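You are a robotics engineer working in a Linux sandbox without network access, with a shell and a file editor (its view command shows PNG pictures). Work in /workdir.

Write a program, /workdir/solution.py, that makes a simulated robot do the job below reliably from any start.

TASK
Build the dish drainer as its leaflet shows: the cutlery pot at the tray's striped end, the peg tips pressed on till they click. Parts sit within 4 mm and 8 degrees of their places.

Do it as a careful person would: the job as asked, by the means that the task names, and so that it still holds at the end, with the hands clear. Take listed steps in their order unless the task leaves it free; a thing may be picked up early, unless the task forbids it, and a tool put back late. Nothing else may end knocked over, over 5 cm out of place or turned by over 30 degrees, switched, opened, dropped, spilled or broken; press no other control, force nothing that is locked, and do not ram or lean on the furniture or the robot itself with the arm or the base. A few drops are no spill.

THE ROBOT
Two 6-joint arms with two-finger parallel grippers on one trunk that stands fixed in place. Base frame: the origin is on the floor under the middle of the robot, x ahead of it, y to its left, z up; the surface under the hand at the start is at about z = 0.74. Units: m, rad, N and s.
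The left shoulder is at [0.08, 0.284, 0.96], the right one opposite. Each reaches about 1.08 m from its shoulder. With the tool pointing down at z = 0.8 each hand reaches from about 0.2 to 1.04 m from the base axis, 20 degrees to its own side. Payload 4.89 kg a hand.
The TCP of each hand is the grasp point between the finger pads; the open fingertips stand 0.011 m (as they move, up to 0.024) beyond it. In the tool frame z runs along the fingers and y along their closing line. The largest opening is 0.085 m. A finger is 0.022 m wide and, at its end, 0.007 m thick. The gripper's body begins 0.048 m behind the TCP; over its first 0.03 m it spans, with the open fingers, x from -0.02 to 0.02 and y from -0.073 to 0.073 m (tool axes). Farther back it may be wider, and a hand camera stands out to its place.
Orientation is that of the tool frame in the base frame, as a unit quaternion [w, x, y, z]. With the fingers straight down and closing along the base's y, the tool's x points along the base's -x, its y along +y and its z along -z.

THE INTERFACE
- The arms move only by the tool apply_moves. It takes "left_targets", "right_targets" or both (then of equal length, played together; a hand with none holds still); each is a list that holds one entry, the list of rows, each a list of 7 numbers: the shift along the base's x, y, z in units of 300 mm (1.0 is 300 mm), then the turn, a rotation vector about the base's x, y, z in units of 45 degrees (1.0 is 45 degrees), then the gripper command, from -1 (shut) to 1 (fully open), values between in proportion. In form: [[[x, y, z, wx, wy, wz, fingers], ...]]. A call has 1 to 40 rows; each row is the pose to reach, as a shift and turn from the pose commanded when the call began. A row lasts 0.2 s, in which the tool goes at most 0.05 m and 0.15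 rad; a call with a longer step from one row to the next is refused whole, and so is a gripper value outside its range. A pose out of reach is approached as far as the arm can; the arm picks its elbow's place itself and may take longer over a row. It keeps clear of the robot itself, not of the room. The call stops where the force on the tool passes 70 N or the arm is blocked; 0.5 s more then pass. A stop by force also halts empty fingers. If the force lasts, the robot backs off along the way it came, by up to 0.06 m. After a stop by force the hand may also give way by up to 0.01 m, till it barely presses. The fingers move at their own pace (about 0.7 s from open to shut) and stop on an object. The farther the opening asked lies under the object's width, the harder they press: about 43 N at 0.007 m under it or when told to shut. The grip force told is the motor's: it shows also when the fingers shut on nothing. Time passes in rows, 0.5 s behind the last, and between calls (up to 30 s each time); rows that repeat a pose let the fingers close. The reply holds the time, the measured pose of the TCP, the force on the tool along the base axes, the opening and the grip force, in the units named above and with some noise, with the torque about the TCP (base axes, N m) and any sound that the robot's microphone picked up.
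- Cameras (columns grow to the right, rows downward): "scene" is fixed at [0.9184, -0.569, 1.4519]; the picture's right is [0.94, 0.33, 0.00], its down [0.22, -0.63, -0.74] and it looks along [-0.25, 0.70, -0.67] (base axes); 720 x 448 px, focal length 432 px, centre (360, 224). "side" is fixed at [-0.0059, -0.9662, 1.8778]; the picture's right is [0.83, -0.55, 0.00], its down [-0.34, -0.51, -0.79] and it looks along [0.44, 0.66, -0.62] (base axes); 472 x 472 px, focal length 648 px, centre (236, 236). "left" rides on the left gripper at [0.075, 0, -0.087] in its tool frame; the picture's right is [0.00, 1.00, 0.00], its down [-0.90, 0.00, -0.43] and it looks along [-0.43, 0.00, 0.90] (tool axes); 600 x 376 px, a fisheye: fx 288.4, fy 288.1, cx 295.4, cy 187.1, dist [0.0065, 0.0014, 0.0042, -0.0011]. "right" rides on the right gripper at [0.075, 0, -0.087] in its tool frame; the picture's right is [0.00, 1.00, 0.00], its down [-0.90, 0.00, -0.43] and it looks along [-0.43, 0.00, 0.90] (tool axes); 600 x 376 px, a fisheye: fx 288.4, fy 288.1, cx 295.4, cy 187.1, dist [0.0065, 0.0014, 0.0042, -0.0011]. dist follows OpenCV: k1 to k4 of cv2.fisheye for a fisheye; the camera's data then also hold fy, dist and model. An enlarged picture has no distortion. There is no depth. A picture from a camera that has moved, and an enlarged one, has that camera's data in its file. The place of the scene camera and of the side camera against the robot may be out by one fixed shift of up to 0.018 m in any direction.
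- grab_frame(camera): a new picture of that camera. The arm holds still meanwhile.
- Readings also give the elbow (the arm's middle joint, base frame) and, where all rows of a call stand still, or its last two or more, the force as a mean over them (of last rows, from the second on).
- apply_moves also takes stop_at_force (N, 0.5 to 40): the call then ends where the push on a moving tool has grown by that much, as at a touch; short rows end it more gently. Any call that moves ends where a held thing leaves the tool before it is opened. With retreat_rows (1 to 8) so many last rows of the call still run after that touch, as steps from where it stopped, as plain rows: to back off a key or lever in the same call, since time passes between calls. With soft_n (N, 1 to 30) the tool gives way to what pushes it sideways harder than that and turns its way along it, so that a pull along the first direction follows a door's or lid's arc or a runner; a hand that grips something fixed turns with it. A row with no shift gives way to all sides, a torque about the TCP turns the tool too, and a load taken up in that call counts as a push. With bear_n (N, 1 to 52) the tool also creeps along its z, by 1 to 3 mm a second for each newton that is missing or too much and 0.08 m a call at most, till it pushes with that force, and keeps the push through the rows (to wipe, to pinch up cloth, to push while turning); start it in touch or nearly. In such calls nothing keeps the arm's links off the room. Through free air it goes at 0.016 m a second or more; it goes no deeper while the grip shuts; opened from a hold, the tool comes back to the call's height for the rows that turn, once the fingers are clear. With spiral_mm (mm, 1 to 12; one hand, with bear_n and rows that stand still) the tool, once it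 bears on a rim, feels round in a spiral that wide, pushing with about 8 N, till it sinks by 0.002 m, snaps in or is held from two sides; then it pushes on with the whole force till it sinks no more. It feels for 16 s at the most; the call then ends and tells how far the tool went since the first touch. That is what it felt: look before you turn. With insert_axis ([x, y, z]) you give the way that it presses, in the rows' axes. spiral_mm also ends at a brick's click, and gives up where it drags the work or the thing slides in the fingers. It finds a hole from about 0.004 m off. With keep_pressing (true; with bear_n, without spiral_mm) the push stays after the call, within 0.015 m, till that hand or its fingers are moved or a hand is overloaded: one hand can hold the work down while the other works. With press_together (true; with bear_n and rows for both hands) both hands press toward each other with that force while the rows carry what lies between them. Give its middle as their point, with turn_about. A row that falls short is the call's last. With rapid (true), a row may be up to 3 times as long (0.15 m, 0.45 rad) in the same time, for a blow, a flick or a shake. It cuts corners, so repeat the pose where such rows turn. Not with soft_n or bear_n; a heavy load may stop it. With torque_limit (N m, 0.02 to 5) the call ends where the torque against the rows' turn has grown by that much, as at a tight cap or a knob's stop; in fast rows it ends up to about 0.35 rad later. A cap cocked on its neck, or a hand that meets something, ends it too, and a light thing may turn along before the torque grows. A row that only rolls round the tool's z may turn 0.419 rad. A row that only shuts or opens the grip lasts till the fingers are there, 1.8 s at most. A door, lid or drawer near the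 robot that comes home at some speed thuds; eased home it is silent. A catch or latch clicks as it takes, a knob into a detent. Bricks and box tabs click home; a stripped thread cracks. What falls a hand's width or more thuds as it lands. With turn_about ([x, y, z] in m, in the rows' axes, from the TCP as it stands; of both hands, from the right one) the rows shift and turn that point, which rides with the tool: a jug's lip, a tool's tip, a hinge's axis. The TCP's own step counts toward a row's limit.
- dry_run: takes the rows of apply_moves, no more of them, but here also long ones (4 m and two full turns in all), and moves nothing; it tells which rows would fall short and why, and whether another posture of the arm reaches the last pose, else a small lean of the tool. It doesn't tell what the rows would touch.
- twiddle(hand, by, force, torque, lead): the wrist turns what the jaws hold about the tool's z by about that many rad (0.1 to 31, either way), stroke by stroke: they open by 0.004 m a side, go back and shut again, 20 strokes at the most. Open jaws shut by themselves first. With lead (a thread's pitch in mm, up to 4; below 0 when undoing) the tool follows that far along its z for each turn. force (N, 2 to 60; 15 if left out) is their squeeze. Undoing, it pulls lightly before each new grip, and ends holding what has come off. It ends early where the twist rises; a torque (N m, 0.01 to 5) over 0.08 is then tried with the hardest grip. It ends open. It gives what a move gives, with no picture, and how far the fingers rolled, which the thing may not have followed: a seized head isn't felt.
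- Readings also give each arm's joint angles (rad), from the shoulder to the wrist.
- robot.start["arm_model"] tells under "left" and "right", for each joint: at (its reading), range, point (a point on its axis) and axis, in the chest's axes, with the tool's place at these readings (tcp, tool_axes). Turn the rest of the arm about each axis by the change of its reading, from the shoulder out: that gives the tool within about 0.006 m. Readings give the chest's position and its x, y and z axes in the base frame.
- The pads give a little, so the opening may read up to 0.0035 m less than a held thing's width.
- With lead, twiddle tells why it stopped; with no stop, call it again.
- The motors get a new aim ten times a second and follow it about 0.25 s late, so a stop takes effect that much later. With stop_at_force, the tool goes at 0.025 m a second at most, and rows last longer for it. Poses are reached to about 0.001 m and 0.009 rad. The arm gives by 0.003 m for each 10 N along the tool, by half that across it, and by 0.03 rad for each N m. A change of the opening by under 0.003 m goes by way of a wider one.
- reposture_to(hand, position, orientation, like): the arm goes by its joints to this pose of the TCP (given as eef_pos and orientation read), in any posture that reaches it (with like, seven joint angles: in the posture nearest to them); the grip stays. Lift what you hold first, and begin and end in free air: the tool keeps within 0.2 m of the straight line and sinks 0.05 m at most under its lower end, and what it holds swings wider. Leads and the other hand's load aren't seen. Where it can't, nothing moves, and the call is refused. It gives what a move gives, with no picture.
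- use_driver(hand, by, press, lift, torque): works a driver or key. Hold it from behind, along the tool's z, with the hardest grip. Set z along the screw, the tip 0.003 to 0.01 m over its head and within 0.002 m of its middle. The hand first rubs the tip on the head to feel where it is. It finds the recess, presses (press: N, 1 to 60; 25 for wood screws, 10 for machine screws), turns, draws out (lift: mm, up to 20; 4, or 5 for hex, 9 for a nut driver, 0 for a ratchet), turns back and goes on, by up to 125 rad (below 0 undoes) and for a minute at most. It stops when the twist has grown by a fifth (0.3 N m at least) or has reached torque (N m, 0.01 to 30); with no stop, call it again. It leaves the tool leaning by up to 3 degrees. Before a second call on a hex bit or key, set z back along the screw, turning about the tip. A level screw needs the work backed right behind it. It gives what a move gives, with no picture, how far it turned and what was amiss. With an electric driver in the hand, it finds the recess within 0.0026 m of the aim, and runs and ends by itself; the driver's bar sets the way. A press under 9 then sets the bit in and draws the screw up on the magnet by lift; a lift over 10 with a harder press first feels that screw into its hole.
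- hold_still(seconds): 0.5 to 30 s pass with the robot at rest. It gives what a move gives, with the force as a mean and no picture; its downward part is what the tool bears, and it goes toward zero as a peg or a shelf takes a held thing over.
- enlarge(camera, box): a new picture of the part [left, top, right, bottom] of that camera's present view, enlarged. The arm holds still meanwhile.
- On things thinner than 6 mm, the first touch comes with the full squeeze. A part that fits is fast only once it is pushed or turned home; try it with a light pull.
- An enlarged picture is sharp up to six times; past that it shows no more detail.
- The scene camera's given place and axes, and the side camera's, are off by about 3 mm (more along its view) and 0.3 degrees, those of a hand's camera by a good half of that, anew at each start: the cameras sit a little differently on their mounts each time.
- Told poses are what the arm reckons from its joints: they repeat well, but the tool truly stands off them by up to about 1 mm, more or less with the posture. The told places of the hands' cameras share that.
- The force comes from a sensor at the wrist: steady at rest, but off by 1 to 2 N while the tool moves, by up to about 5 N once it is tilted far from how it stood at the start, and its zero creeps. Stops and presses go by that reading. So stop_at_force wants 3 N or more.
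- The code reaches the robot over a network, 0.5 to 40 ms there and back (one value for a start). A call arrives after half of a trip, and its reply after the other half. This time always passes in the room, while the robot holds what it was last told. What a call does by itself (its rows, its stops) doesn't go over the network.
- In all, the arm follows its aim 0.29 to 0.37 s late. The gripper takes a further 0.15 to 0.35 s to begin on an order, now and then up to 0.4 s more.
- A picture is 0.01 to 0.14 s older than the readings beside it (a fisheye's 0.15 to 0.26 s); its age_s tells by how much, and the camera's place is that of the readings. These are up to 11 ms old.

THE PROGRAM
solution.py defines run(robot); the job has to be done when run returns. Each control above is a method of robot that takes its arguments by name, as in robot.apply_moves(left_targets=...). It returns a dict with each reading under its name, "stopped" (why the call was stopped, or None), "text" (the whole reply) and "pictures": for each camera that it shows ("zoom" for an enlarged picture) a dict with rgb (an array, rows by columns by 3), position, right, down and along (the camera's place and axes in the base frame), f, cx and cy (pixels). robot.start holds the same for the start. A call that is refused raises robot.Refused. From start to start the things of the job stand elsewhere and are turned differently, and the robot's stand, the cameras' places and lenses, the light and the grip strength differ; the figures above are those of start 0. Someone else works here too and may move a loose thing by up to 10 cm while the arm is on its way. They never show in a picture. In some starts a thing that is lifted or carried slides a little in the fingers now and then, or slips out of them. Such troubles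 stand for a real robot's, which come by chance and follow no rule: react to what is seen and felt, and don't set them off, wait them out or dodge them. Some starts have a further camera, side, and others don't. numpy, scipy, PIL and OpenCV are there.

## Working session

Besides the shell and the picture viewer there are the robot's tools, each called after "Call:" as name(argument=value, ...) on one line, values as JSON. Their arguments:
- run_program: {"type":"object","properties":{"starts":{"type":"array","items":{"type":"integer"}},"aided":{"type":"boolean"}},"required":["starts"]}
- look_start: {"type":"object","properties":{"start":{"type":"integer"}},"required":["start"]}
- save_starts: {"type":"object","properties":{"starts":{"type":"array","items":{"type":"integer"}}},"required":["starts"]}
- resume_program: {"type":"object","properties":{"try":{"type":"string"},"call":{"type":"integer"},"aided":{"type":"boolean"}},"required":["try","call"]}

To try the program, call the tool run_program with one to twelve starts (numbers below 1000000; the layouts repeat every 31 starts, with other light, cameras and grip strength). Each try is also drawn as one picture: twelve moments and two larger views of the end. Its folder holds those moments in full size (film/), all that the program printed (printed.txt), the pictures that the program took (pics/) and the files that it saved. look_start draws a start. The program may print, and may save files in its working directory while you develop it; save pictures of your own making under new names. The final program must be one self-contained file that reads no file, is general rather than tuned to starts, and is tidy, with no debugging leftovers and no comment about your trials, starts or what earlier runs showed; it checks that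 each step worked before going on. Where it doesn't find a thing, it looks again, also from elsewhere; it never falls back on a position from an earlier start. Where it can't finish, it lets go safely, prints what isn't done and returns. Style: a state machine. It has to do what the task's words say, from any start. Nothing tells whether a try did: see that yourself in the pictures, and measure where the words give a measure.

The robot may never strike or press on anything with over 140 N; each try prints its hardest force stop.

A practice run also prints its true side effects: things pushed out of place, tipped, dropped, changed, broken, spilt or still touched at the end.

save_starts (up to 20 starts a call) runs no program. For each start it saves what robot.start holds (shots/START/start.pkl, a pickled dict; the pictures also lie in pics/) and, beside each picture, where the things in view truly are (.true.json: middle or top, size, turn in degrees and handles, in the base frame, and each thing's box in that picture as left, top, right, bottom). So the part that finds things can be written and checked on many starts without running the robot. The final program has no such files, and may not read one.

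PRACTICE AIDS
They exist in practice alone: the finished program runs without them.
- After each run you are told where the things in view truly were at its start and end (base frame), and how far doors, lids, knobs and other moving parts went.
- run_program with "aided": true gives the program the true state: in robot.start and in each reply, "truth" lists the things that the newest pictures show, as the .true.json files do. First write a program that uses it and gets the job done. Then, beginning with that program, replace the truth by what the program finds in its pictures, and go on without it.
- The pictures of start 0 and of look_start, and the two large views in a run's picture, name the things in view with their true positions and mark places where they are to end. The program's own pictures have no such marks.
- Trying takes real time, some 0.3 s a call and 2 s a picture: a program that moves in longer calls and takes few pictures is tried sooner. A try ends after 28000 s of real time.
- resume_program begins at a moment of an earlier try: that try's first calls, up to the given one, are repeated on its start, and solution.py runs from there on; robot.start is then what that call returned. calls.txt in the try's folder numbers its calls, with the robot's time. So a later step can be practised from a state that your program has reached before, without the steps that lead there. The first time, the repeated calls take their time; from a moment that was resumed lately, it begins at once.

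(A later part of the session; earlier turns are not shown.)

```bash
cd /workdir && cat src/40_arms.py src/50_room.py
```

```text
# ------------------------------------------------------------------------------------ the arms

SHOULDER = np.array([0.06, 0.42, 0.96])
UPPER_ARM, FOREARM, WRIST_OFFSET, WRIST_LINK, TOOL_LENGTH = 0.425, 0.392, 0.134, 0.1, 0.242
FULL_STRETCH, ARM_RADIUS, WIDE_OPEN = 0.805, 0.075, 0.085


class Setback(Exception):
    """A step has not worked out."""


class Posture:
    """How an arm stands for a tool frame, or for each of a stack; the right mirrors the left."""

    def __init__(self, side, tools, spare):
        mirror = np.array([1, side, 1])
        place, x, z = (tools[..., :3, i] * mirror for i in (3, 0, 2))
        wrist = place - TOOL_LENGTH * z - SHOULDER
        offset = WRIST_OFFSET / np.maximum(norm(wrist[..., :2], axis=-1), WRIST_OFFSET)
        pan = np.arctan2(wrist[..., 1], wrist[..., 0]) + np.arcsin(offset)
        outward = np.stack([np.cos(pan), np.sin(pan), 0 * pan], -1)
        sideways = np.cross(Z, outward)
        link = unit(np.cross(z, sideways))
        end = wrist - WRIST_LINK * link + WRIST_OFFSET * sideways
        self.stretch = norm(end, axis=-1)
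        bend = np.arccos(np.clip((self.stretch ** 2 - UPPER_ARM ** 2 - FOREARM ** 2) / (2 * UPPER_ARM * FOREARM), -1, 1))
        lean = (np.arctan2(dot(end, outward), end[..., 2])
                - np.arctan2(FOREARM * np.sin(bend), UPPER_ARM + FOREARM * np.cos(bend)))
        pitch = lean + bend + np.arctan2(link[..., 2], dot(link, outward))
        elbow = UPPER_ARM * (np.sin(lean)[..., None] * outward + np.cos(lean)[..., None] * Z)
        self.roll = np.arctan2(dot(np.cross(link, x), z), -dot(link, x))
        self.outward = outward * mirror
        self.leftmost = (side * (np.stack([elbow, end, wrist])[..., 1] + SHOULDER[1])).max(0) + ARM_RADIUS
        self.possible = ((self.stretch < FULL_STRETCH + 0.008 * (1 - spare)) & (self.stretch > 0.2)
                         & (abs(self.roll) < 3.0 - 0.1 * spare) & (abs(dot(z, sideways)) < 0.93 - 0.05 * spare)
                         & (abs(pitch - 2.2) < 1.5 - 0.1 * spare) & (z[..., 2] < -0.35 - 0.1 * spare))


def downward(place, pitch=0.0):
    """A tool frame with the fingers down, or pitched ahead, and the camera on the robot's side."""
    return pose(place, np.multiply.outer(np.pi - pitch, Y))


def in_steps(frames, step):
    """The way from the first frame through the others, in steps of limited shift and turn."""
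    way = []
    for start, end in zip(frames, frames[1:]):
        shift, turn = end[:3, 3] - start[:3, 3], turn_between(start, end)
        n = int(max(norm(shift), 0.32 * norm(turn)) / step) + 1
        way += [shifted(turned(start, turn * k / n, start[:3, 3]), shift * k / n) for k in range(1, n + 1)]
    return np.array(way)


class Hand:
    """An arm with its gripper and camera, and the part that it holds."""

    def __init__(self, robot, name, side):
        self.robot, self.name, self.side = robot, name, side
        self.opening = WIDE_OPEN
        self.load = self.hold = self.held_width = None
        self.clicked = False
        self.note(robot.start)
        self.lens = robot.grab_frame(camera=name)["pictures"][name]
        self.mount = inv(self.tool) @ camera_frame(self.lens)

    def note(self, reply):
        w, x, y, z = reply[self.name + "_orientation"]
        self.tool = pose(reply[self.name + "_eef_pos"], Rotation.from_quat([x, y, z, w]).as_rotvec())
        self.width, self.stopped = reply[self.name + "_grip_width"], reply.get("stopped")
        self.clicked |= bool(re.search("heard.*(snap|click)", reply.get("text", "")))
        if self.load:
            self.load.frame = self.tool @ self.hold

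    @property
    def shape(self):
        return hand_shape(round(max(self.width, self.opening), 3))

    @property
    def bodies(self):
        """The gripper and its load, in the tool frame."""
        return [Body(self.shape, np.eye(4))] + ([Body(self.load.shape, self.hold)] if self.load else [])

    @property
    def corners(self):
        return np.vstack([apply(body.frame, body.shape.corners) for body in self.bodies])

    @property
    def dropped(self):
        return self.load is not None and self.width < 0.55 * self.held_width

    def posture(self, tools, spare=1):
        return Posture(self.side, tools, spare)

    def play(self, tools, **options):
        """Go through the tool frames, a row for each. Tell whether the last one was reached."""
        for first in range(0, len(tools), 22):
            rows = [np.r_[(tool - self.tool)[:3, 3] / 0.3, turn_between(self.tool, tool) / (45 * DEG),
                          2 * self.opening / WIDE_OPEN - 1].tolist() for tool in tools[first:first + 22]]
            self.note(self.robot.apply_moves(**{self.name + "_targets": [rows]}, **options))
            if self.dropped:
                raise Setback("the %s has slipped out of the fingers" % self.load.shape.name)
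            if self.stopped:
                return False
        return True

    def follow(self, *tools, step=0.044):
        if not self.play([*in_steps([self.tool, *tools], step), *[tools[-1]] * 3]):
            raise Setback("the %s arm was stopped: %s" % (self.name, self.stopped))

    def feel_to(self, tool, force, step=4 * MM):
        """Go slowly to a tool frame. Tell whether nothing pushed back with this force on the way."""
        return self.play(in_steps([self.tool, tool], step), stop_at_force=force)

    def press_down(self, force):
        self.play([self.tool] * 4, bear_n=force, insert_axis=[0, 0, -1])

    def height_over(self, tool):
        return self.tool[2, 3] - tool[2, 3]

    def open_to(self, opening):
        self.opening, self.load = min(opening, WIDE_OPEN), None
        self.play([self.tool] * 4)

    def carries(self, part):
        """From now on the part, where it is, goes with the hand."""
        self.load, self.hold, self.held_width = part, inv(self.tool) @ part.frame, self.width

    def let_go(self, room=FINGER_ROOM):
        """Open the fingers by so many mm, if they are shut, and draw them back."""
        self.open_to(self.opening or self.width + room * MM)
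        self.play(in_steps([self.tool, *[self.tool @ pose(-STANDOFF * Z)] * 4], 0.02))

    def sweep(self, goal):
        """Tool frames from here to the goal, in which the wrist rolls the way its range allows."""
        start = self.tool
        tilt = unit(np.cross(start[:3, 2], goal[:3, 2])) * angle(start[:3, 2], goal[:3, 2])
        shift, (first, last) = (goal - start)[:3, 3], self.posture(np.array([start, goal])).roll
        turn = max(abs(last - first), norm(turn_between(start, goal)))
        share = np.linspace(0, 1, int(max(norm(shift) / 0.036, turn / 0.11)) + 2)
        frames = pose(start[:3, 3] + np.outer(share, shift), np.outer(share, tilt)) @ shifted(start, -start[:3, 3])
        excess = self.posture(frames).roll - (first + share * (last - first))
        return frames @ pose(turn=np.outer(self.side * excess, Z))

    def pixels(self, tool, points):
        return np.column_stack(project(self.lens, apply(inv(tool @ self.mount), points)))

    def sees(self, tool, points):
        """Which of the points the camera would see from a tool frame, past the fingers and the load."""
        pixels, size = self.pixels(tool, points), np.array(self.lens["rgb"].shape[1::-1])
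        local, eye = apply(inv(tool), points), self.mount[:3, 3]
        seen = (abs(pixels - size / 2) < size / 2 - 12).all(1)
        seen &= ~behind_boxes(local, eye, self.shape.boxes[:FINGER_BOXES], 1 * MM)
        if self.load:
            seen &= ~Body(self.load.shape, self.hold).hides(local, eye, 0)
        return seen

    def picture(self, points=None):
        """The whole picture, or the part of it round the points, enlarged."""
        if points is None:
            return self.robot.grab_frame(camera=self.name)["pictures"][self.name]
        size = np.array(self.lens["rgb"].shape[1::-1])
        pixels = np.clip(self.pixels(self.tool, points), 0, size)
        side = int(np.clip(np.ptp(pixels, axis=0).max() + 40, 110, size[1]))
        corner = np.clip((pixels.min(0) + pixels.max(0) - side) / 2, 0, size - side).astype(int)
        return self.robot.enlarge(camera=self.name, box=np.r_[corner, corner + side].tolist())["pictures"]["zoom"]

    def view(self, points=None):
        fingers = [apply(self.tool, box_points(box, 12 * MM)) for box in self.shape.boxes[:FINGER_BOXES]]
        return View(self.picture(points), self.tool @ self.mount, fingers)

    def calibrate(self):
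        """Learn from the finger pads in its picture how the camera truly sits on the hand."""
        corrections, eye = [], pose(self.mount[:3, 3])
        for opening in (0.04, 0.06, WIDE_OPEN):
            self.open_to(opening)
            pads = Body(pads_shape((opening + self.width) / 2), np.eye(4))
            views = [View(self.picture(apply(self.tool, pads.skin)), self.mount)]
            starts = pose([(x, y, 0) for x in span(3 * MM, 1.5 * MM) for y in span(3 * MM, 1.5 * MM)])
            found = best_fit(views, [pads], starts, looseness((5, 5, 5), (0.2, 0.2, 0.2)), axes=eye,
                             reaches=(2 * MM, 1 * MM, 0.7 * MM))
            if found.share > 0.65:
                corrections.append(np.r_[found.motion[:3, 3], turn_between(np.eye(4), found.motion)])
        if corrections:
            self.mount = inv(pose(*np.mean(corrections, 0).reshape(2, 3))) @ self.mount
        return bool(corrections)
# ------------------------------------------------------------------------- the room and the plans

Plan = namedtuple("Plan", "cost hand part grip pick hold goal")
STANDOFF, PINCH, EASY_REACH = 50 * MM, 8 * MM, 0.84
SKEWS = (0, -15, 15, -25, 25, -32, 32)
PITCHES = (0, -10, 10, -20, 20, -30, 30, -38, 38, -45, 45, -52, 52)


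def gap(shape, frame, cloud, enough=0.03):
    """How far a shape in this frame stays from a cloud of points, up to a distance that is enough."""
    local = apply(inv(frame), cloud)
    local = local[(abs(local - shape.centre) < shape.size / 2 + enough).all(1)]
    return min(enough, box_distance(local, shape.boxes).min()) if len(local) else enough


def closing_lines(part, grip):
    """The directions, all about level, along which the fingers can shut on a grip of a part."""
    if grip.axis is None:
        spine = part.frame[:3, 2]
        level = unit(np.cross(spine, Z if abs(spine[2]) < 0.98 else X))
        lines = Rotation.from_rotvec(np.outer(np.arange(24) * 15 * DEG, spine)).apply(level)
        return lines[abs(lines[:, 2]) < 0.2]
    line = rotate(part.frame, grip.axis)
    return [line, -line] if abs(line[2]) < 0.72 else []


class Room:
    """The table, the wall at its left end and the things on it."""

    def __init__(self):
        self.level, self.wall, self.front = 0.74, 0.52, None
        self.bodies, self.lost = [], []

    def group(self, body):
        return [body] + [rider for rider in self.bodies + self.lost if rider.base is body]

    def move(self, body, motion):
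        for member in self.group(body):
            member.frame = motion @ member.frame

    def lower_to_table(self, body):
        self.move(body, pose((self.level - body.skin[:, 2].min()) * Z))

    def lose(self, body):
        body.base = None
        for member in self.group(body):
            self.bodies.remove(member)
            self.lost.append(member)

    def regain(self, body, frame):
        self.move(body, frame @ inv(body.frame))
        for member in self.group(body):
            self.lost.remove(member)
            self.bodies.append(member)

    def taken(self, body):
        """Whether a body would reach into one of the known ones."""
        return any(other.distance(body.skin).min() < -3 * MM or body.distance(other.skin).min() < -3 * MM
                   for other in self.bodies if other.shape is not LEAFLET)

    def places(self, near=None):
        """Points all over the table, or only those near a point."""
        places = grid(np.array([self.front + 0.42, self.wall - 0.62, self.level]), 0.42, 0.62, 4 * MM)
        return places if near is None else places[norm((places - near)[:, :2], axis=1) < 0.25]

    def all(self, shape):
        return [body for body in self.bodies if body.shape is shape]

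    def cloud(self, *ignored):
        return np.vstack([np.zeros((0, 3)), *(body.skin for body in self.bodies + self.lost if body not in ignored)])

    def relief(self):
        """A function that tells the height of the table, or of what stands on it, under points."""
        def cells(points):
            return np.clip(points[..., :2] / (2 * MM) + (0.5, 400.5), 0, 799).astype(np.int32)
        heights = np.full((800, 800), self.level, np.float32)
        boxes = [box for body in self.bodies for box in apply(body.frame, body.shape.corners).reshape(-1, 8, 3)]
        for box in sorted(boxes, key=lambda box: box[:, 2].max()):
            cv2.fillConvexPoly(heights, cv2.convexHull(cells(box)), box[:, 2].max())
        return lambda points: heights.T[tuple(np.moveaxis(cells(points), -1, 0))]

    def leeway(self, body):
        """How far a body may be off from where it was seen."""
        if body.base:
            return IN_HOLE if body.shape.slender else IN_SEAT
        return ON_TABLE if body.frame[2, 2] > 0.9995 and body.frame[2, 3] < self.level + 2.5 * MM else TUMBLED

    def hand_gap(self, shape, tool, cloud):
        """The room that a hand has at a tool frame and on its way there along the fingers."""
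        wall = self.wall - apply(tool, shape.skin)[:, 1].max()
        return min(wall, *(gap(shape, tool @ pose(-back * Z), cloud, 0.01) for back in (0, 0.02, STANDOFF)))

    def reachable(self, hand, shape, tools, lift):
        """Whether a hand gets to each of the tool frames, back from it and up from it."""
        fine = apply(tools, shape.corners)[..., 2].min(1) > self.level + 1 * MM
        for nearby in (tools, tools @ pose(-STANDOFF * Z), shifted(tools, lift * Z)):
            posture = hand.posture(nearby)
            fine &= posture.possible & (posture.leftmost < self.wall)
        return fine

    def picks(self, part, grip, rough):
        """Tool frames for a grip of a part, how each then holds it, and their costs.

        Rough ones also meet the part's faces askew; it squares itself as the fingers shut.
        """
        skews, pitches = np.array(list(itertools.product(SKEWS if rough else [0], PITCHES))).T * DEG
        leans = pose(turn=np.outer(pitches, Y)) @ pose((PINCH - fingertip(grip.width)) * Z)
        tools = squared = np.zeros((0, 4, 4))
        for line in closing_lines(part, grip):
            down = unit(line * line[2] - Z)
            upright = axes_pose(apply(part.frame, grip.centre), np.cross(line, down), line, down)
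            tools = np.concatenate([tools, upright @ pose(turn=np.outer(skews, X)) @ leans])
            squared = np.concatenate([squared, upright @ leans])
        fingertips = np.vstack([hand_shape(width).corners for width in (grip.width, grip.opening)])
        lowest = apply(tools, fingertips[fingertips[:, 2] > 0])[..., 2].min(1)
        for frames in (tools, squared):
            frames[:, 2, 3] += np.maximum(0, self.level + 1.5 * MM - lowest)
        costs = grip.cost + 20 * abs(skews) + 6 * abs(pitches)
        return tools, inv(squared) @ part.frame, np.resize(costs, len(tools))

    def plan(self, hands, part, goals, rough=False, lift=0.03, limit=25):
        """The cheapest way for one of the hands to take a part to one of the goal frames, if any."""
        around_pick, around_goal = self.cloud(part), self.cloud(*self.group(part))
        bulk = part.shape.skin * (Z if part.shape.round else 1)
        goals, likes = (np.array(column) for column in zip(*itertools.product(goals, part.shape.symmetries)))
        ends, best = goals @ inv(likes), None
        for (rank, hand), grip in itertools.product(enumerate(hands), part.shape.grips):
            if 3 * rank + grip.cost > limit:
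                continue
            shape, shutting = hand_shape(grip.opening), hand_shape(grip.width + 3 * MM)
            picks, holds, costs = self.picks(part, grip, rough)
            costs += 3 * rank + 0.15 * abs(hand.posture(picks).roll)
            costs[~self.reachable(hand, shape, picks, 0.03)] = np.inf
            for i in np.argsort(costs):
                if costs[i] > limit:
                    break
                cost = costs[i] + crowding(self.hand_gap(shape, picks[i], around_pick))
                if cost > limit or min(gap(shape, picks[i], part.skin), gap(shutting, inv(holds[i]), bulk)) < 0.5 * MM:
                    continue
                places = ends @ inv(holds[i])
                totals = cost + 0.15 * abs(hand.posture(places).roll) + 3 * angle(places[:, :3, 2], -Z)
                totals[~self.reachable(hand, shutting, places, lift)] = np.inf
                for k in np.argsort(totals):
                    if totals[k] > limit:
                        break
                    total = totals[k] + crowding(self.hand_gap(shape, places[k], around_goal))
                    if total < limit:
                        best = Plan(total, hand, part, grip, picks[i], holds[i] @ likes[k], goals[k])
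                        limit = total - 0.1
        return best

    def on_free_spot(self, part, hand, rests):
        """The frames in which a part is just over a free spot, in one of these ways and at any heading."""
        turns = pose(self.free_spot(part, hand) + 4 * MM * Z, np.outer(np.arange(12) * 30 * DEG, Z))
        return np.concatenate([turns @ part.shape.set_down(rest) for rest in rests])

    def relay(self, hands, part, seat):
        """A plan to lay a part down so that it can go to its seat from there."""
        now, handy = part.frame, []
        for part.frame in self.on_free_spot(part, hands[0], part.shape.safe_rests[:1]):
            if self.plan(hands, part, [seat.frame], lift=seat.entry + 0.03, limit=11 if part.shape.slender else 4):
                handy.append(part.frame)
        part.frame = now
        return self.plan(hands, part, handy, rough=True) if handy else None

    def turn_over(self, hands, part):
        """A plan to lay a part down in the open, as nearly upright as it can be in one go."""
        rests = sorted(part.shape.safe_rests + part.shape.brinks, key=lambda rest: -rest[2, 2])
        plans = (self.plan(hands, part, self.on_free_spot(part, hands[0], [rest]), rough=True) for rest in rests)
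        return next(filter(None, plans), None)

    def can_place(self, hand, goal, lift):
        """Whether a hand can bring its load, as it holds it, to a goal frame."""
        shape, tool = hand_shape(round(min(hand.width + FINGER_ROOM * MM, WIDE_OPEN), 3)), goal @ inv(hand.hold)
        posture = hand.posture(shifted(tool, np.outer([0, lift], Z)), spare=0)
        return posture.possible.all() and self.hand_gap(shape, tool, self.cloud(hand.load)) > -2 * MM

    def unloading(self, hand):
        """A frame on a free spot in which a hand can put down its load as it holds it."""
        part = hand.load
        goals = self.on_free_spot(part, hand, part.shape.safe_rests)
        goals = goals[self.reachable(hand, hand.shape, goals @ inv(hand.hold), 0.03)]
        as_it_hangs = self.on_free_spot(part, hand, [part.frame])[0]
        return min(goals, key=lambda goal: norm(turn_between(part.frame, goal)), default=as_it_hangs)

    def clearance(self, hand):
        """A function that tells how much room a hand and its load have at a tool frame."""
        cloud, moving, corners = self.cloud(hand.load), hand.bodies, hand.corners
        return lambda tool: min(apply(tool, corners)[:, 2].min() - self.level,
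                                *(gap(body.shape, tool @ body.frame, cloud) for body in moving))

    def route(self, hand, goal):
        """The lowest free way for a hand and its load: up, across and down to the goal."""
        start, sweep, room_at, corners = hand.tool, hand.sweep(goal), self.clearance(hand), hand.corners

        def drawn_in(tools):
            tools = tools.copy()
            from_ends = np.minimum(*(norm(tools[:, :3, 3] - end[:3, 3], axis=1) for end in (start, goal)))
            for _ in range(3):
                posture = hand.posture(tools)
                leftmost = np.maximum(posture.leftmost, apply(tools, corners)[..., 1].max(1))
                tools[:, 1, 3] -= np.maximum(0, leftmost + 0.02 - self.wall) * ramp(from_ends, 0.01, 0.12)
                tools[:, :3, 3] -= posture.outward * np.maximum(0, posture.stretch - FULL_STRETCH)[:, None]
            return tools

        at_start, at_goal = (min(room_at(end), 5 * MM) - 2 * MM for end in (start, goal))
        for level in sweep[:, 2, 3].min() + np.arange(0, 0.4, 0.015):
            across = sweep.copy()
            across[:, 2, 3] = np.maximum(across[:, 2, 3], level)
            up, across, down = (drawn_in(leg) for leg in (in_steps([start, across[0]], 0.03), across,
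                                                          in_steps([across[-1], across[-1], goal], 0.03)))
            if (all(room_at(tool) > 0.02 for tool in in_steps([across[0], *across], 0.022))
                    and all(room_at(tool) > at_start for tool in up) and all(room_at(tool) > at_goal for tool in down)):
                return [*up, *across, *down]
        raise Setback("the %s hand has no free way" % hand.name)

    def viewpoint(self, hand, tool, points):
        """The free tool frame near this one, and not under it, that shows most of the points."""
        offsets = np.array(list(itertools.product(span(0.08, 0.02), span(0.08, 0.02), np.arange(0, 0.13, 0.015))))
        tools, room_at = shifted(tool, offsets), self.clearance(hand)
        posture = hand.posture(tools)
        merit = np.array([hand.sees(frame, points).mean() for frame in tools]) - norm(offsets * (2, 2, 1), axis=1)
        if hand.load and hand.load.shape.round:
            foot = apply(hand.hold, 6 * MM * np.array([X, Y, -X, -Y]))
            behind = foot + unit(foot - hand.mount[:3, 3])
            for body in self.bodies:
                if body.base and body.shape.colour == hand.load.shape.colour:
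                    merit -= [0.2 * body.hides(apply(frame, behind), apply(frame, hand.mount[:3, 3]), 2 * MM).mean()
                              for frame in tools]
        for i in np.argsort(-merit):
            if posture.possible[i] and posture.leftmost[i] < self.wall and room_at(tools[i]) > 8 * MM:
                return tools[i]
        return tool

    def lookout(self, hand, point, offset):
        """The free tool frame that faces a point from as near to this offset from it as can be."""
        wanted = np.r_[point[:2], self.level] + offset
        places = grid(wanted, 0.42, 0.42, 0.03)
        places = places[np.argsort(norm(places - wanted, axis=1))]
        tools = downward(places, np.clip(np.arctan2(point[0] - places[:, 0], offset[2]) - 0.2, 0, 0.7))
        posture, room_at = hand.posture(tools), self.clearance(hand)
        for tool in tools[posture.possible & (posture.leftmost < self.wall - 0.02)]:
            if room_at(tool) > 0.025:
                return tool
        raise Setback("the %s hand finds no place to look from" % hand.name)

    def free_spot(self, part, hand):
        """A place on the table, handy for a hand, where a part can lie turned any way."""
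        cloud, radius = self.cloud(part)[::3, :2], norm(part.shape.size) / 2
        spots = np.array([(x, y, self.level) for x in np.arange(self.front + 0.08, 0.9, 0.02)
                          for y in np.arange(-0.26, self.wall - 0.19, 0.02)])
        space = np.array([norm(cloud - spot[:2], axis=1).min() for spot in spots]) - radius
        far = np.maximum(0, norm((spots - SHOULDER * (1, hand.side, 1))[:, :2], axis=1) - 0.75)
        return spots[np.argmin(far + 0.1 * norm(spots - part.centre, axis=1) - 3 * np.minimum(space, 0.04))]

    def tray_shift(self, assembly, places):
        """The free shift of the tray that best brings each hand's places within its easy reach."""
        tray, cloud = assembly[0], self.cloud(*assembly)
        shifts = np.array([(x, y, 0) for x in np.arange(-0.36, 0.041, 0.02) for y in span(0.2, 0.01)])
        costs = 0.15 * norm(shifts, axis=1) + 0.015 * (norm(shifts, axis=1) > MM)
        for hand in {hand for hand, _ in places}:
            points = np.array([place for worker, place in places if worker is hand])
            reach = norm((points + shifts[:, None] - SHOULDER * (1, hand.side, 1))[..., :2], axis=2)
            costs += np.maximum(0, reach.max(1) - EASY_REACH)
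        corners, now = apply(tray.frame, TRAY.corners), gap(TRAY, tray.frame, cloud) - 1 * MM
        for shift in shifts[np.argsort(costs)]:
            if norm(shift) < MM:
                break
            way = in_steps([tray.frame, shifted(tray.frame, shift)], 0.015)
            if (corners[:, 0].min() + shift[0] > self.front + 0.01 and gap(TRAY, way[-1], cloud) > min(now, 0.028)
                    and all(gap(TRAY, frame, cloud) > min(now, 0.015) for frame in way)):
                return shift
        return None


def crowding(room):
    """The cost of having only so much room round the hand."""
    return np.inf if room < 2 * MM else 4 * ramp(room, 9 * MM, 2 * MM) ** 2
```

```bash
cd /workdir && cat src/30_vision.py src/60_finding.py src/90_debug.py
```

```text
# -------------------------------------------------------------------------------------- vision

Fit = namedtuple("Fit", "motion share seen")


def camera_frame(picture):
    axes = Rotation.from_matrix(np.column_stack([picture[k] for k in ("right", "down", "along")]))
    return pose(picture["position"], axes.as_rotvec())


def project(lens, points):
    """The pixel (column, row) of each point, which is given in the camera's axes."""
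    x, y, z = np.moveaxis(points.astype(np.float32), -1, 0)
    if lens.get("model") == "fisheye":
        off_axis = np.hypot(x, y) + 1e-9
        t = np.arctan2(off_axis, z)
        k, tt = [float(v) for v in lens["dist"]], t * t
        scale = t * (1 + tt * (k[0] + tt * (k[1] + tt * (k[2] + tt * k[3])))) / off_axis
    else:
        scale = 1 / np.maximum(z, 1e-3)
    return (lens["cx"] - 0.5 + lens["f"] * scale * x, lens["cy"] - 0.5 + lens.get("fy", lens["f"]) * scale * y)


class View:
    """A picture with its camera's frame, and the part of it that the fingers leave free."""

    def __init__(self, picture, frame, covers=()):
        self.lens, self.frame, self.eye = picture, frame, frame[:3, 3]
        self.rgb = picture["rgb"].astype(np.float32)
        self.contrast = self.rgb @ np.float32([[0.33, 1, 0.5], [0.34, -1, 0.5], [0.33, 0, -1]])
        blind = np.zeros(self.rgb.shape[:2], np.uint8)
        for cover in covers:
            outline = np.clip(np.column_stack(self.pixels(cover)), -9000, 9000).astype(np.int32)
            cv2.fillConvexPoly(blind, cv2.convexHull(outline), 1)
        if picture.get("model") == "fisheye":
            blind[cv2.blur(self.rgb, (3, 3)).max(2) < 8] = 1
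        blind[[0, -1]] = blind[:, [0, -1]] = 1
        self.free = cv2.dilate(blind, np.ones((7, 7), np.uint8)) == 0
        self.maps = {}

    def pixels(self, points):
        return project(self.lens, (points - self.eye) @ self.frame[:3, :3])

    def pixel_size(self, points):
        return norm(points - self.eye, axis=-1) / self.lens["f"]

    def read(self, image, u, v):
        """The values of a map of this picture, of whatever size, at these pixels."""
        (rows, columns), (height, width) = image.shape[:2], self.free.shape
        return image[np.clip((v + 0.5) * (rows / height), 0, rows - 1).astype(np.int32),
                     np.clip((u + 0.5) * (columns / width), 0, columns - 1).astype(np.int32)]

    def colour_map(self, colour):
        """How much each pixel is of this colour, with the table taken for grey."""
        if colour not in self.maps:
            r, g, b = np.moveaxis(np.log(cv2.GaussianBlur(self.rgb, (0, 0), 0.8) + 8), 2, 0)
            red, yellow = r - g, g - b
            grey = (np.hypot(red, yellow) < 0.2) & (g > 4.4)
            if grey.mean() > 0.03:
                red, yellow, g = red - np.median(red[grey]), yellow - np.median(yellow[grey]), g - np.median(g[grey])
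            hue, chroma = np.arctan2(yellow, red) / DEG, np.hypot(red, yellow)
            wood = ramp(chroma, 0.1, 0.2) * ramp(hue, 5, 15) * ramp(hue, 92, 80)
            self.maps.update(wood=wood, light=wood * ramp(hue, 45, 54), dark=wood * ramp(hue, 56, 48),
                             teal=ramp(-red, 0.1, 0.22), white=ramp(chroma, 0.25, 0.15) * ramp(g, -0.1, 0.05))
        return self.maps[colour]

    def edge_map(self, shrink):
        """Edges of the shrunken picture as complex numbers: strength, and twice the direction."""
        if shrink not in self.maps:
            small = cv2.resize(self.contrast, None, fx=1 / shrink, fy=1 / shrink, interpolation=cv2.INTER_AREA)
            down, right = np.gradient(cv2.GaussianBlur(small, (0, 0), 0.7), axis=(0, 1))
            parts = np.dstack([(down ** 2 - right ** 2).sum(2), (-2 * down * right).sum(2)])
            parts = cv2.GaussianBlur(parts / ((down ** 2 + right ** 2).sum(2)[..., None] + 36), (0, 0), 1.0)
            self.maps[shrink] = parts[..., 0] + 1j * parts[..., 1]
        return self.maps[shrink]


def blend(views, points, value, unseen):
    """A value at each point, as the mean over the views that show it; near views count most."""
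    total, weights = unseen * 1e-3, 1e-3
    for view in views:
        u, v = view.pixels(points)
        weight = view.read(view.free, u, v) / ((points - view.eye) ** 2).sum(-1) ** 3
        total, weights = total + weight * value(view, u, v), weights + weight
    return total / weights


def colour_at(views, points, colour, rises, unseen=0.5):
    """How much of a colour shows at each point, or at the best of these heights above it."""
    def amount(view, u, v):
        return view.read(view.colour_map(colour), u, v)
    return np.max([blend(views, points + rise * Z, amount, unseen) for rise in rises], 0)


def outline(body, eye):
    """The edge points that a body shows to the eye: places, directions along and across them."""
    edges = body.shape.edges
    points = apply(body.frame, edges[:, :3])
    along, face_a, face_b = (rotate(body.frame, edges[:, i:i + 3]) for i in (3, 6, 9))
    radius, crease = edges[:, 12], edges[:, 13] > 0
    to_eye = unit(eye - points)
    across = unit(np.cross(along, to_eye))
    bulge = across * radius[:, None]
    points = points + bulge
    sees_a, sees_b = dot(face_a, to_eye) > 0.04, dot(face_b, to_eye) > 0.04
    on_arc = np.minimum(dot(bulge, face_a), dot(bulge, face_b)) >= -0.05 * abs(radius)
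    shown = np.where(radius != 0, on_arc, np.where(crease, sees_a | sees_b, sees_a ^ sees_b))
    shown &= abs(dot(along, to_eye)) < 0.985
    if not body.shape.round:
        shown &= ~body.hides(points, eye, -0.6 * MM)
    return points[shown], along[shown], across[shown]


def visible_edges(view, bodies, others=()):
    """The outlines of the bodies, as far as they are in the picture and nothing hides them."""
    outlines = [outline(body, view.eye) for body in bodies]
    owner = np.concatenate([np.full(len(points), i) for i, (points, _, _) in enumerate(outlines)])
    points, along, across = (np.concatenate(column) for column in zip(*outlines))
    shown = view.read(view.free, *view.pixels(points))
    for i, body in enumerate([*bodies, *(other for other in others if other not in bodies)]):
        exposed = shown & (owner != i)
        shown[exposed] = ~body.hides(points[exposed], view.eye, 0.5 * MM)
    return points[shown], along[shown], across[shown]


def nearby_edges(view, points, along, across, reach):
    """Offsets across each model edge at which the picture has an edge, and the edges' strengths."""
    step = np.maximum(0.6 * view.pixel_size(points), reach / 14)
    ticks = np.arange(-18, 19)
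    line = points[:, None] + (ticks * step[:, None])[..., None] * across[:, None]
    profile = 0
    for side in (-2, -1, 0, 1, 2):
        u, v = view.pixels(line + (side * step)[:, None, None] * along[:, None])
        profile = profile + cv2.remap(view.contrast, np.float32(u), np.float32(v), cv2.INTER_LINEAR) / 5
    slope = norm(np.gradient(cv2.GaussianBlur(profile, (7, 1), 1.0), axis=1), axis=2)
    before, here, after = slope[:, :-2], slope[:, 1:-1], slope[:, 2:]
    peak = (here > before) & (here >= after) & view.read(view.free, u, v)[:, 1:-1]
    fraction = np.clip(0.5 * (before - after) / np.minimum(before + after - 2 * here, -1e-6), -0.5, 0.5)
    faint = np.maximum(2.0, 0.2 * here.max(1, keepdims=True))
    return (ticks[1:-1] + fraction) * step[:, None], peak * here ** 2 / (here ** 2 + faint ** 2)


def fit(views, bodies, loose, others=(), axes=None, reaches=(4 * MM, 2 * MM, 1 * MM)):
    """The common motion that lays the bodies' edges on those of the pictures.

    loose tells how far they may be off: three shifts along and three turns about the axes of a
    frame. The result also has the share of the edge points that found an edge, and their number.
    """
    axes = pose(bodies[0].centre) if axes is None else axes
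    stiffness, moved, motion = np.diag(1 / np.square(loose)), np.zeros(6), np.eye(4)
    for reach in reaches:
        about, found = apply(motion, axes[:3, 3]), []
        for view in views:
            points, along, across = visible_edges(view, [body.moved(motion) for body in bodies],
                                                  [other for other in others if other not in bodies])
            if len(points):
                lever = np.hstack([across @ axes[:3, :3], np.cross(points - about, across) @ axes[:3, :3]])
                found.append((lever, view.pixel_size(points), *nearby_edges(view, points, along, across, reach)))
        if not found:
            return Fit(motion, 0.0, 0)
        lever, pixel, offsets, strengths = (np.concatenate(column) for column in zip(*found))
        rows, step = np.arange(len(lever)), np.zeros(6)
        for narrowing in (0.7, 0.55, 0.4, 0.3, 0.25, 0.2):
            width = np.maximum(narrowing * reach, 0.8 * pixel)
            appeal = strengths * np.exp(-0.5 * ((offsets - (lever @ step)[:, None]) / width[:, None]) ** 2)
            best = appeal.argmax(1)
            weighted = lever.T * appeal[rows, best] / (0.3 * MM + pixel) ** 2
            step = np.linalg.solve(weighted @ lever + stiffness, weighted @ offsets[rows, best] - stiffness @ moved)
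        motion = shifted(turned(motion, rotate(axes, step[3:]), about), rotate(axes, step[:3]))
        moved += step
    near = abs(offsets[rows, best] - lever @ step) < 0.25 * MM + pixel
    return Fit(motion, np.average(near & (strengths[rows, best] > 0.4), weights=pixel ** -3), len(rows))


def best_fit(views, bodies, starts, loose, others=(), **options):
    """The best of the fits that begin with each of several motions."""
    others = [other for other in others if other not in bodies]
    best = Fit(np.eye(4), 0.0, 0)
    for start in starts:
        found = fit(views, [body.moved(start) for body in bodies], loose, others, **options)
        if found.share > best.share and found.seen > 20:
            best = found._replace(motion=found.motion @ start)
    return best


def looseness(shifts, turns):
    return np.r_[np.multiply(shifts, MM), np.multiply(turns, DEG)]


ON_TABLE = looseness((10, 10, 0.3), (0.005, 0.005, 8))
TUMBLED = looseness((5, 5, 2), (2.5, 2.5, 8))
IN_SEAT = looseness((1, 1, 0.2), (0.01, 0.01, 1))
IN_HOLE = looseness((0.2, 0.2, 0.2), (1, 1, 0.01))
IN_HAND = looseness((4, 0.2, 4), (0.2, 4, 0.2))


def edge_scores(views, body, motions, tolerance):
    """For each motion of a body, how well its outline from above falls on edges of the pictures."""
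    points, along, _ = outline(body, body.centre + 9 * Z)
    some = np.linspace(0, len(points) - 1, 64).astype(int)
    places = apply(motions, body.centre[None])
    shrink = {view: max(1, int(tolerance / view.pixel_size(places).min())) for view in views}
    scores = []
    for chunk in np.array_split(motions, len(motions) // 2000 + 1):
        def agreement(view, u, v):
            u2, v2 = view.pixels(apply(chunk, points[some] + along[some] * MM))
            way = (u2 - u) + 1j * (v2 - v) + 1e-9
            return (view.read(view.edge_map(shrink[view]), u, v) * way.conj() / way).real
        scores.append(blend(views, apply(chunk, points[some]), agreement, 0.15).mean(1))
    return np.concatenate(scores)


def coloured_motions(views, body, places, rises, others):
    """The motions, each to one of the places, after which a body lies where its colour shows."""
    marks, colour = apply(body.frame, body.shape.coloured), body.shape.colour
    pivot = marks[0] * (1, 1, 0)
    places = places[colour_at(views, places + marks[0] - pivot, colour, rises, 0) > 0.45]
    for other in others:
        places = places[other.distance(places + marks[0] - pivot + rises[-1] * Z) > 0]
    radius = norm((body.skin - pivot)[:, :2], axis=1).max()
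    count = 1 if body.shape.round and abs(body.frame[2, 2]) > 0.9 else int(radius / MM)
    turns = pose(turn=np.outer(np.arange(count) * 2 * np.pi / count, Z)) @ pose(-pivot)
    at, turn = np.indices((len(places), count), np.int32).reshape(2, -1)
    missing = np.zeros(len(at))
    for i, mark in enumerate(apply(turns, marks).swapaxes(0, 1)):
        missing += 1 - colour_at(views, places[at] + mark[turn], colour, rises)
        kept = missing < 0.4 + 0.25 * (i + 1)
        at, turn, missing = at[kept], turn[kept], missing[kept]
    best = np.argsort(missing)[:12000 * len(rises)]
    return pose(places[at[best]]) @ turns[turn[best]] if len(best) else np.zeros((0, 4, 4))
# ------------------------------------------------------------------------------ finding things

RECOGNISED, CERTAIN = 0.6, 0.71
FAR_TO_NEAR = (6 * MM, 3 * MM, 1.5 * MM, 1 * MM)


def table_edge(views, start, along, outward):
    """The first point, going outward from the start, on a long straight edge of the table, or None."""
    edge = Shape("table edge")
    edge.line(-along / MM, along / MM, Z, Z, 5)
    edge.box((-1, 1), (-1, 1), (-3, -1))
    places = start + np.outer(np.arange(0, 0.42, 2 * MM), outward)
    scores = edge_scores(views, Body(edge, np.eye(4)), pose(places), 2 * MM)
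    first = np.argmax(scores > 0.72 * scores.max())
    return places[first + scores[first:first + 4].argmax()] if scores.max() > 0.3 else None


def find_surroundings(room, views):
    """Find the wall, the table's front edge and the leaflets. Tell whether the first two showed."""
    wall = table_edge(views, np.array([0.76, 0.48, room.level]), 0.3 * X, Y)
    front = table_edge(views, np.array([0.6, 0.05, room.level]), 0.45 * Y, -X)
    if wall is None or front is None:
        return False
    room.wall, room.front = wall[1], front[0]
    board = Body(LEAFLET, np.eye(4))
    places = grid(np.array([room.front + 0.62, -0.2, room.level]), 0.1, 0.6, 0.012)
    frames = np.vstack([pose(places, turn * Z) for turn in span(12 * DEG, 3 * DEG)])
    scores = edge_scores([view for view in views if view.eye[0] > 0.45], board, frames, 9 * MM)
    while scores.max() > 0.35:
        frame = frames[scores.argmax()]
        room.bodies.append(board.moved(frame))
        scores[abs(frames[:, 1, 3] - frame[1, 3]) < LEAFLET.size[1]] = 0
    return True


def settled(relief, body, motions):
    """The motions, each with the tilt and the rise by which a body comes to rest on the relief."""
    low, high = body.skin.min(0), body.skin.max(0)
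    inset = np.minimum((high - low) / 2, 5 * MM) * (1, 1, 0)
    sole = box_points(np.array([low + inset, np.r_[high[:2], low[2]] - inset]), 8 * MM)
    sole = np.unique(sole, axis=0)
    pitch, roll = (Y, X) if (high - low) @ (X - Y) > 0 else (X, Y)
    slopes = np.arcsin(np.minimum(np.array([5, 10, 16, 24, 32, 42, 54, 66]) * MM / max(high - low), 0.9))
    tilts = [0 * Z, *np.outer(np.r_[slopes, -slopes], pitch), *np.outer([0.2, -0.2, 0.45, -0.45], roll)]
    tilts = np.array([turned(np.eye(4), tilt, body.centre) for tilt in tilts])
    rested = []
    for chunk in np.array_split(motions, len(motions) // 2000 + 1):
        soles = (apply(chunk, apply(tilt, sole)) for tilt in tilts)
        rises = np.array([(relief(points) - points[..., 2]).max(1) for points in soles])
        best = (rises + 1.5 * MM * (np.arange(len(tilts)) > 0)[:, None]).argmin(0)
        rested.append(pose(np.outer(np.choose(best, rises), Z)) @ chunk @ tilts[best])
    return np.concatenate(rested)


def likely_motions(room, views, body, places, tumbled):
    """The few motions of a body, all unlike, that suit its colour and its outline best."""
    motions = coloured_motions(views, body, places, np.arange(0, 0.06, 0.012) if tumbled else [0], room.bodies)
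    if not len(motions):
        return []
    if tumbled:
        motions = settled(room.relief(), body, motions)
    marks = apply(motions, apply(body.frame, body.shape.coloured))
    scores = 0.5 * colour_at(views, marks, body.shape.colour, [0]).mean(1) + edge_scores(views, body, motions, 3.2 * MM)
    ends, chosen = apply(motions, body.skin[[0, -1]]), []
    while len(chosen) < (24 if tumbled else 10) and scores.max() > 0.45:
        best = scores.argmax()
        chosen.append(motions[best])
        scores[norm(ends - ends[best], axis=2).max(1) < 14 * MM] = 0
    return chosen


def sightings(room, views, body, places, tumbled=False):
    """The frames, the likeliest first, in which a lost body shows with all that rides on it."""
    fits = []
    for rest in body.shape.rests if tumbled else body.shape.rests[:1]:
        lay = rest @ inv(body.frame)
        for motion in likely_motions(room, views, body.moved(lay), places, tumbled):
            found = best_fit(views, room.group(body), [motion @ lay], TUMBLED if tumbled else ON_TABLE, room.bodies,
                             reaches=(6 * MM, 3 * MM, 2 * MM))
            if found.share > RECOGNISED and not room.taken(body.moved(found.motion)):
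                fits.append(found)
    return [found.motion @ body.frame for found in sorted(fits, key=lambda found: -found.share)]


def track(room, views, bodies, loose, axes=None):
    """Fit bodies that are about where they were. Return the fit, or None if they do not show."""
    axes = pose(bodies[0].centre) if axes is None else axes
    half_turn = [turned(np.eye(4), np.pi * Z, bodies[0].centre)] * (bodies[0].shape is RAIL and loose is ON_TABLE)
    found = best_fit(views, bodies, [np.eye(4), *half_turn], loose, room.bodies, axes=axes,
                     reaches=(2 * MM, 1.5 * MM, 1 * MM))
    nudges = [size * loose * way for way in np.eye(6) if loose @ way > (3 * DEG if way[3:].any() else 3 * MM)
              for size in (-0.5, 0.5, -1, 1, -2, 2)]
    for good_enough, tries in ((0.92, [np.zeros(6)]), (0.75, nudges)):
        if found.share < good_enough:
            starts = [axes @ pose(nudge[:3], nudge[3:]) @ inv(axes) for nudge in tries] + half_turn
            other = best_fit(views, bodies, starts, loose, room.bodies, axes=axes, reaches=FAR_TO_NEAR)
            found = other if other.share > found.share + 0.05 else found
    return found if found.share > RECOGNISED else None


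def gone(room, views, body):
    """Whether near pictures show the place where a body was, and not the body."""
    views = [view for view in views if norm(body.centre - view.eye) < 0.42]
    whole = sum(len(outline(body, view.eye)[0]) for view in views)
    found = fit(views, [body], room.leeway(body), room.bodies, reaches=(5 * MM, 3 * MM, 2 * MM))
    return found.seen > 0.5 * whole and found.share < 0.5
# ======================================================================== DEBUG (dev builds only)
import sys, pickle, time, traceback, builtins
np.set_printoptions(precision=1, suppress=True, linewidth=200)
_LOG = open("log.txt", "w"); _N = [0]; _J = []; _OUT = []
def log(*a): builtins.print(*a, file=_LOG, flush=True)
def print(*a): log("PRINT", *a); _OUT.append(" ".join(map(str, a))[:110])
def _show(f): return "%s r%s" % (f[:3, 3] * 1000, Rotation.from_matrix(f[:3, :3]).as_euler("ZYX") / DEG)
def _overlay(view, bodies, others):
    im = view.lens["rgb"][:, :, ::-1].copy()
    p, a, c = visible_edges(view, bodies, others)
    if len(p):
        o, s = nearby_edges(view, p, a, c, 1 * MM); ok = ((abs(o) < 0.25 * MM + view.pixel_size(p)[:, None]) & (s > 0.4)).any(1)
        for u, v, k in zip(*view.pixels(p), ok): cv2.circle(im, (int(u * 16), int(v * 16)), 12, (255, 0, 0) if k else (0, 0, 255), -1, cv2.LINE_AA, 4)
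    return im
def _pack(bs): return [(b.shape.name, b.frame.copy()) for b in bs]
_vi = View.__init__
def _view_init(self, picture, frame, covers=()):
    _vi(self, picture, frame, covers); _N[0] += 1; self.n = _N[0]
    pickle.dump(({k: (cv2.imencode(".png", v)[1] if k == "rgb" else v) for k, v in picture.items()}, frame, [np.float32(c) for c in covers]), open("v%03d.pkl" % self.n, "wb"))
View.__init__ = _view_init
_track = track; _T = []
def track(room, views, bodies, loose, *a, **k):
    r = _track(room, views, bodies, loose, *a, **k); b = bodies[0]
    _T.append(([v.n for v in views], _pack(bodies), _pack([o for o in room.bodies if o not in bodies]), loose, a, r and tuple(r), _J[0].robot.truth))
    pickle.dump(_T, open("tracks.pkl", "wb"))
    log("   track#%d v%d %s(%d)" % (len(_T) - 1, views[-1].n, b.shape.name, len(bodies)), r and "share %.2f n%d d%s t%s -> %s" % (r.share, r.seen, (b.moved(r.motion).centre - b.centre) * 1000, turn_between(np.eye(4), r.motion) / DEG, _show(r.motion @ b.frame)))
    return r
_sightings = sightings; _S = []
def sightings(room, views, body, places, tumbled=False):
    t = time.time(); r = _sightings(room, views, body, places, tumbled)
    _S.append(([v.n for v in views], _pack(room.group(body)), _pack(room.bodies), (room.level, room.wall, room.front), len(places), tumbled, r, _J[0].robot.truth)); pickle.dump(_S, open("sightings.pkl", "wb"))
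    log("   find#%d v%d" % (len(_S) - 1, views[-1].n), body.shape.name, len(r), r and _show(r[0]), "%.1fs" % (time.time() - t)); return r
_gone = gone
def gone(room, views, body):
    vs = [view for view in views if norm(body.centre - view.eye) < 0.42]; whole = sum(len(outline(body, view.eye)[0]) for view in vs)
    f = fit(vs, [body], room.leeway(body), room.bodies, reaches=(5 * MM, 3 * MM, 2 * MM)); r = _gone(room, views, body)
    if r or len(views) > 1 or (f.seen > 0.5 * whole and f.share < 0.7): log("   gone v%d" % views[-1].n, body.shape.name, r, "%.2f %d/%d" % (f.share, f.seen, whole))
    return r
_best_fit = best_fit
def best_fit(views, bodies, starts, loose, others=(), **k):
    r = _best_fit(views, bodies, starts, loose, others, **k); who = sys._getframe(1).f_code.co_name
    if who in ("confirm", "locate_load"):
        _T.append(([v.n for v in views], _pack(bodies), _pack([o for o in others if o not in bodies]), loose, (), tuple(r), _J[0].robot.truth)); pickle.dump(_T, open("tracks.pkl", "wb"))
        log("   %s#%d v%d %s starts %d share %.2f n%d" % (who, len(_T) - 1, views[-1].n, bodies[0].shape.name, len(starts), r.share, r.seen), _show(r.motion @ bodies[0].frame))
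    if who == "calibrate": log("   calibrate %.2f" % r.share, _show(r.motion))
    return r
class _Robot:
    def __init__(s, r): s.r = r; s.start = r.start; s.Refused = r.Refused; s.n = 0; s.truth = None; s.t = {}
    def __getattr__(s, name):
        def call(**k):
            t = time.time(); o = getattr(s.r, name)(**k); s.n += 1; s.t[name] = s.t.get(name, 0) + time.time() - t
            if name != "apply_moves": s.truth = o.get("truth")
            if name == "apply_moves":
                h = "left" if "left_targets" in k else "right"
                extra = [l for l in o["text"].split("\n") if not l.startswith(("left_", "right_", "chest", "time", "left joints", "right joints"))]
                log("     c%d t%.0f %s n%d" % (s.n, o["time"], h[0], len(k[h + "_targets"][0])), " ".join("%s=%s" % (a[:6], b) for a, b in k.items() if "targets" not in a and "axis" not in a), np.array(o[h + "_eef_pos"]) * 1000, "F", np.array(o[h + "_ft_force"]), "w%.1f g%.0f" % (o[h + "_grip_width"] * 1000, o[h + "_gripper_force"]), *[e[:200] for e in extra])
            return o
        return call
def _wrap(name):
    f = getattr(Job, name)
    def g(self):
        log(name.upper(), self.part.shape.name if self.part and name != "choose" else ""); t = time.time()
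        r = f(self)
        if name == "choose" and r == self.approach:
            p = self.plan; log("   plan %s %s cost %.1f grip %s tilt %.0f %s %.1fs goal %s" % (self.part.shape.name, p.hand.name, p.cost, p.grip.centre * 1000, angle(p.pick[:3, 2], -Z) / DEG, self.errand.__name__, time.time() - t, _show(p.goal)))
        if name == "survey": log("   room", self.room.level, self.room.wall, self.room.front, *[_show(b.frame) for b in self.room.all(LEAFLET)])
        if name in ("check",): log("   OFF", _show(inv(self.seat.frame) @ self.part.frame))
        return r
    g.__name__ = name; setattr(Job, name, g)
_names = list(Job.__dict__)
for _n in _names[_names.index("get_ready"):]:
    if not _n.startswith("_"): _wrap(_n)
def run(robot):
    t = time.time(); j = Job(_Robot(robot)); _J.append(j)
    try: j.run()
    except Exception: log(traceback.format_exc()); _OUT.append(traceback.format_exc()[-500:])
    builtins.print("\n".join([o[11:80] if o.startswith("Setback") else o[:50] for o in dict.fromkeys(_OUT) if "is built" not in o][:7])); builtins.print("seated", sum(bool(s.part) for s in j.seats), "calls", j.robot.n, "%.0fs" % (time.time() - t), {k[:4]: round(v) for k, v in j.robot.t.items()})
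```

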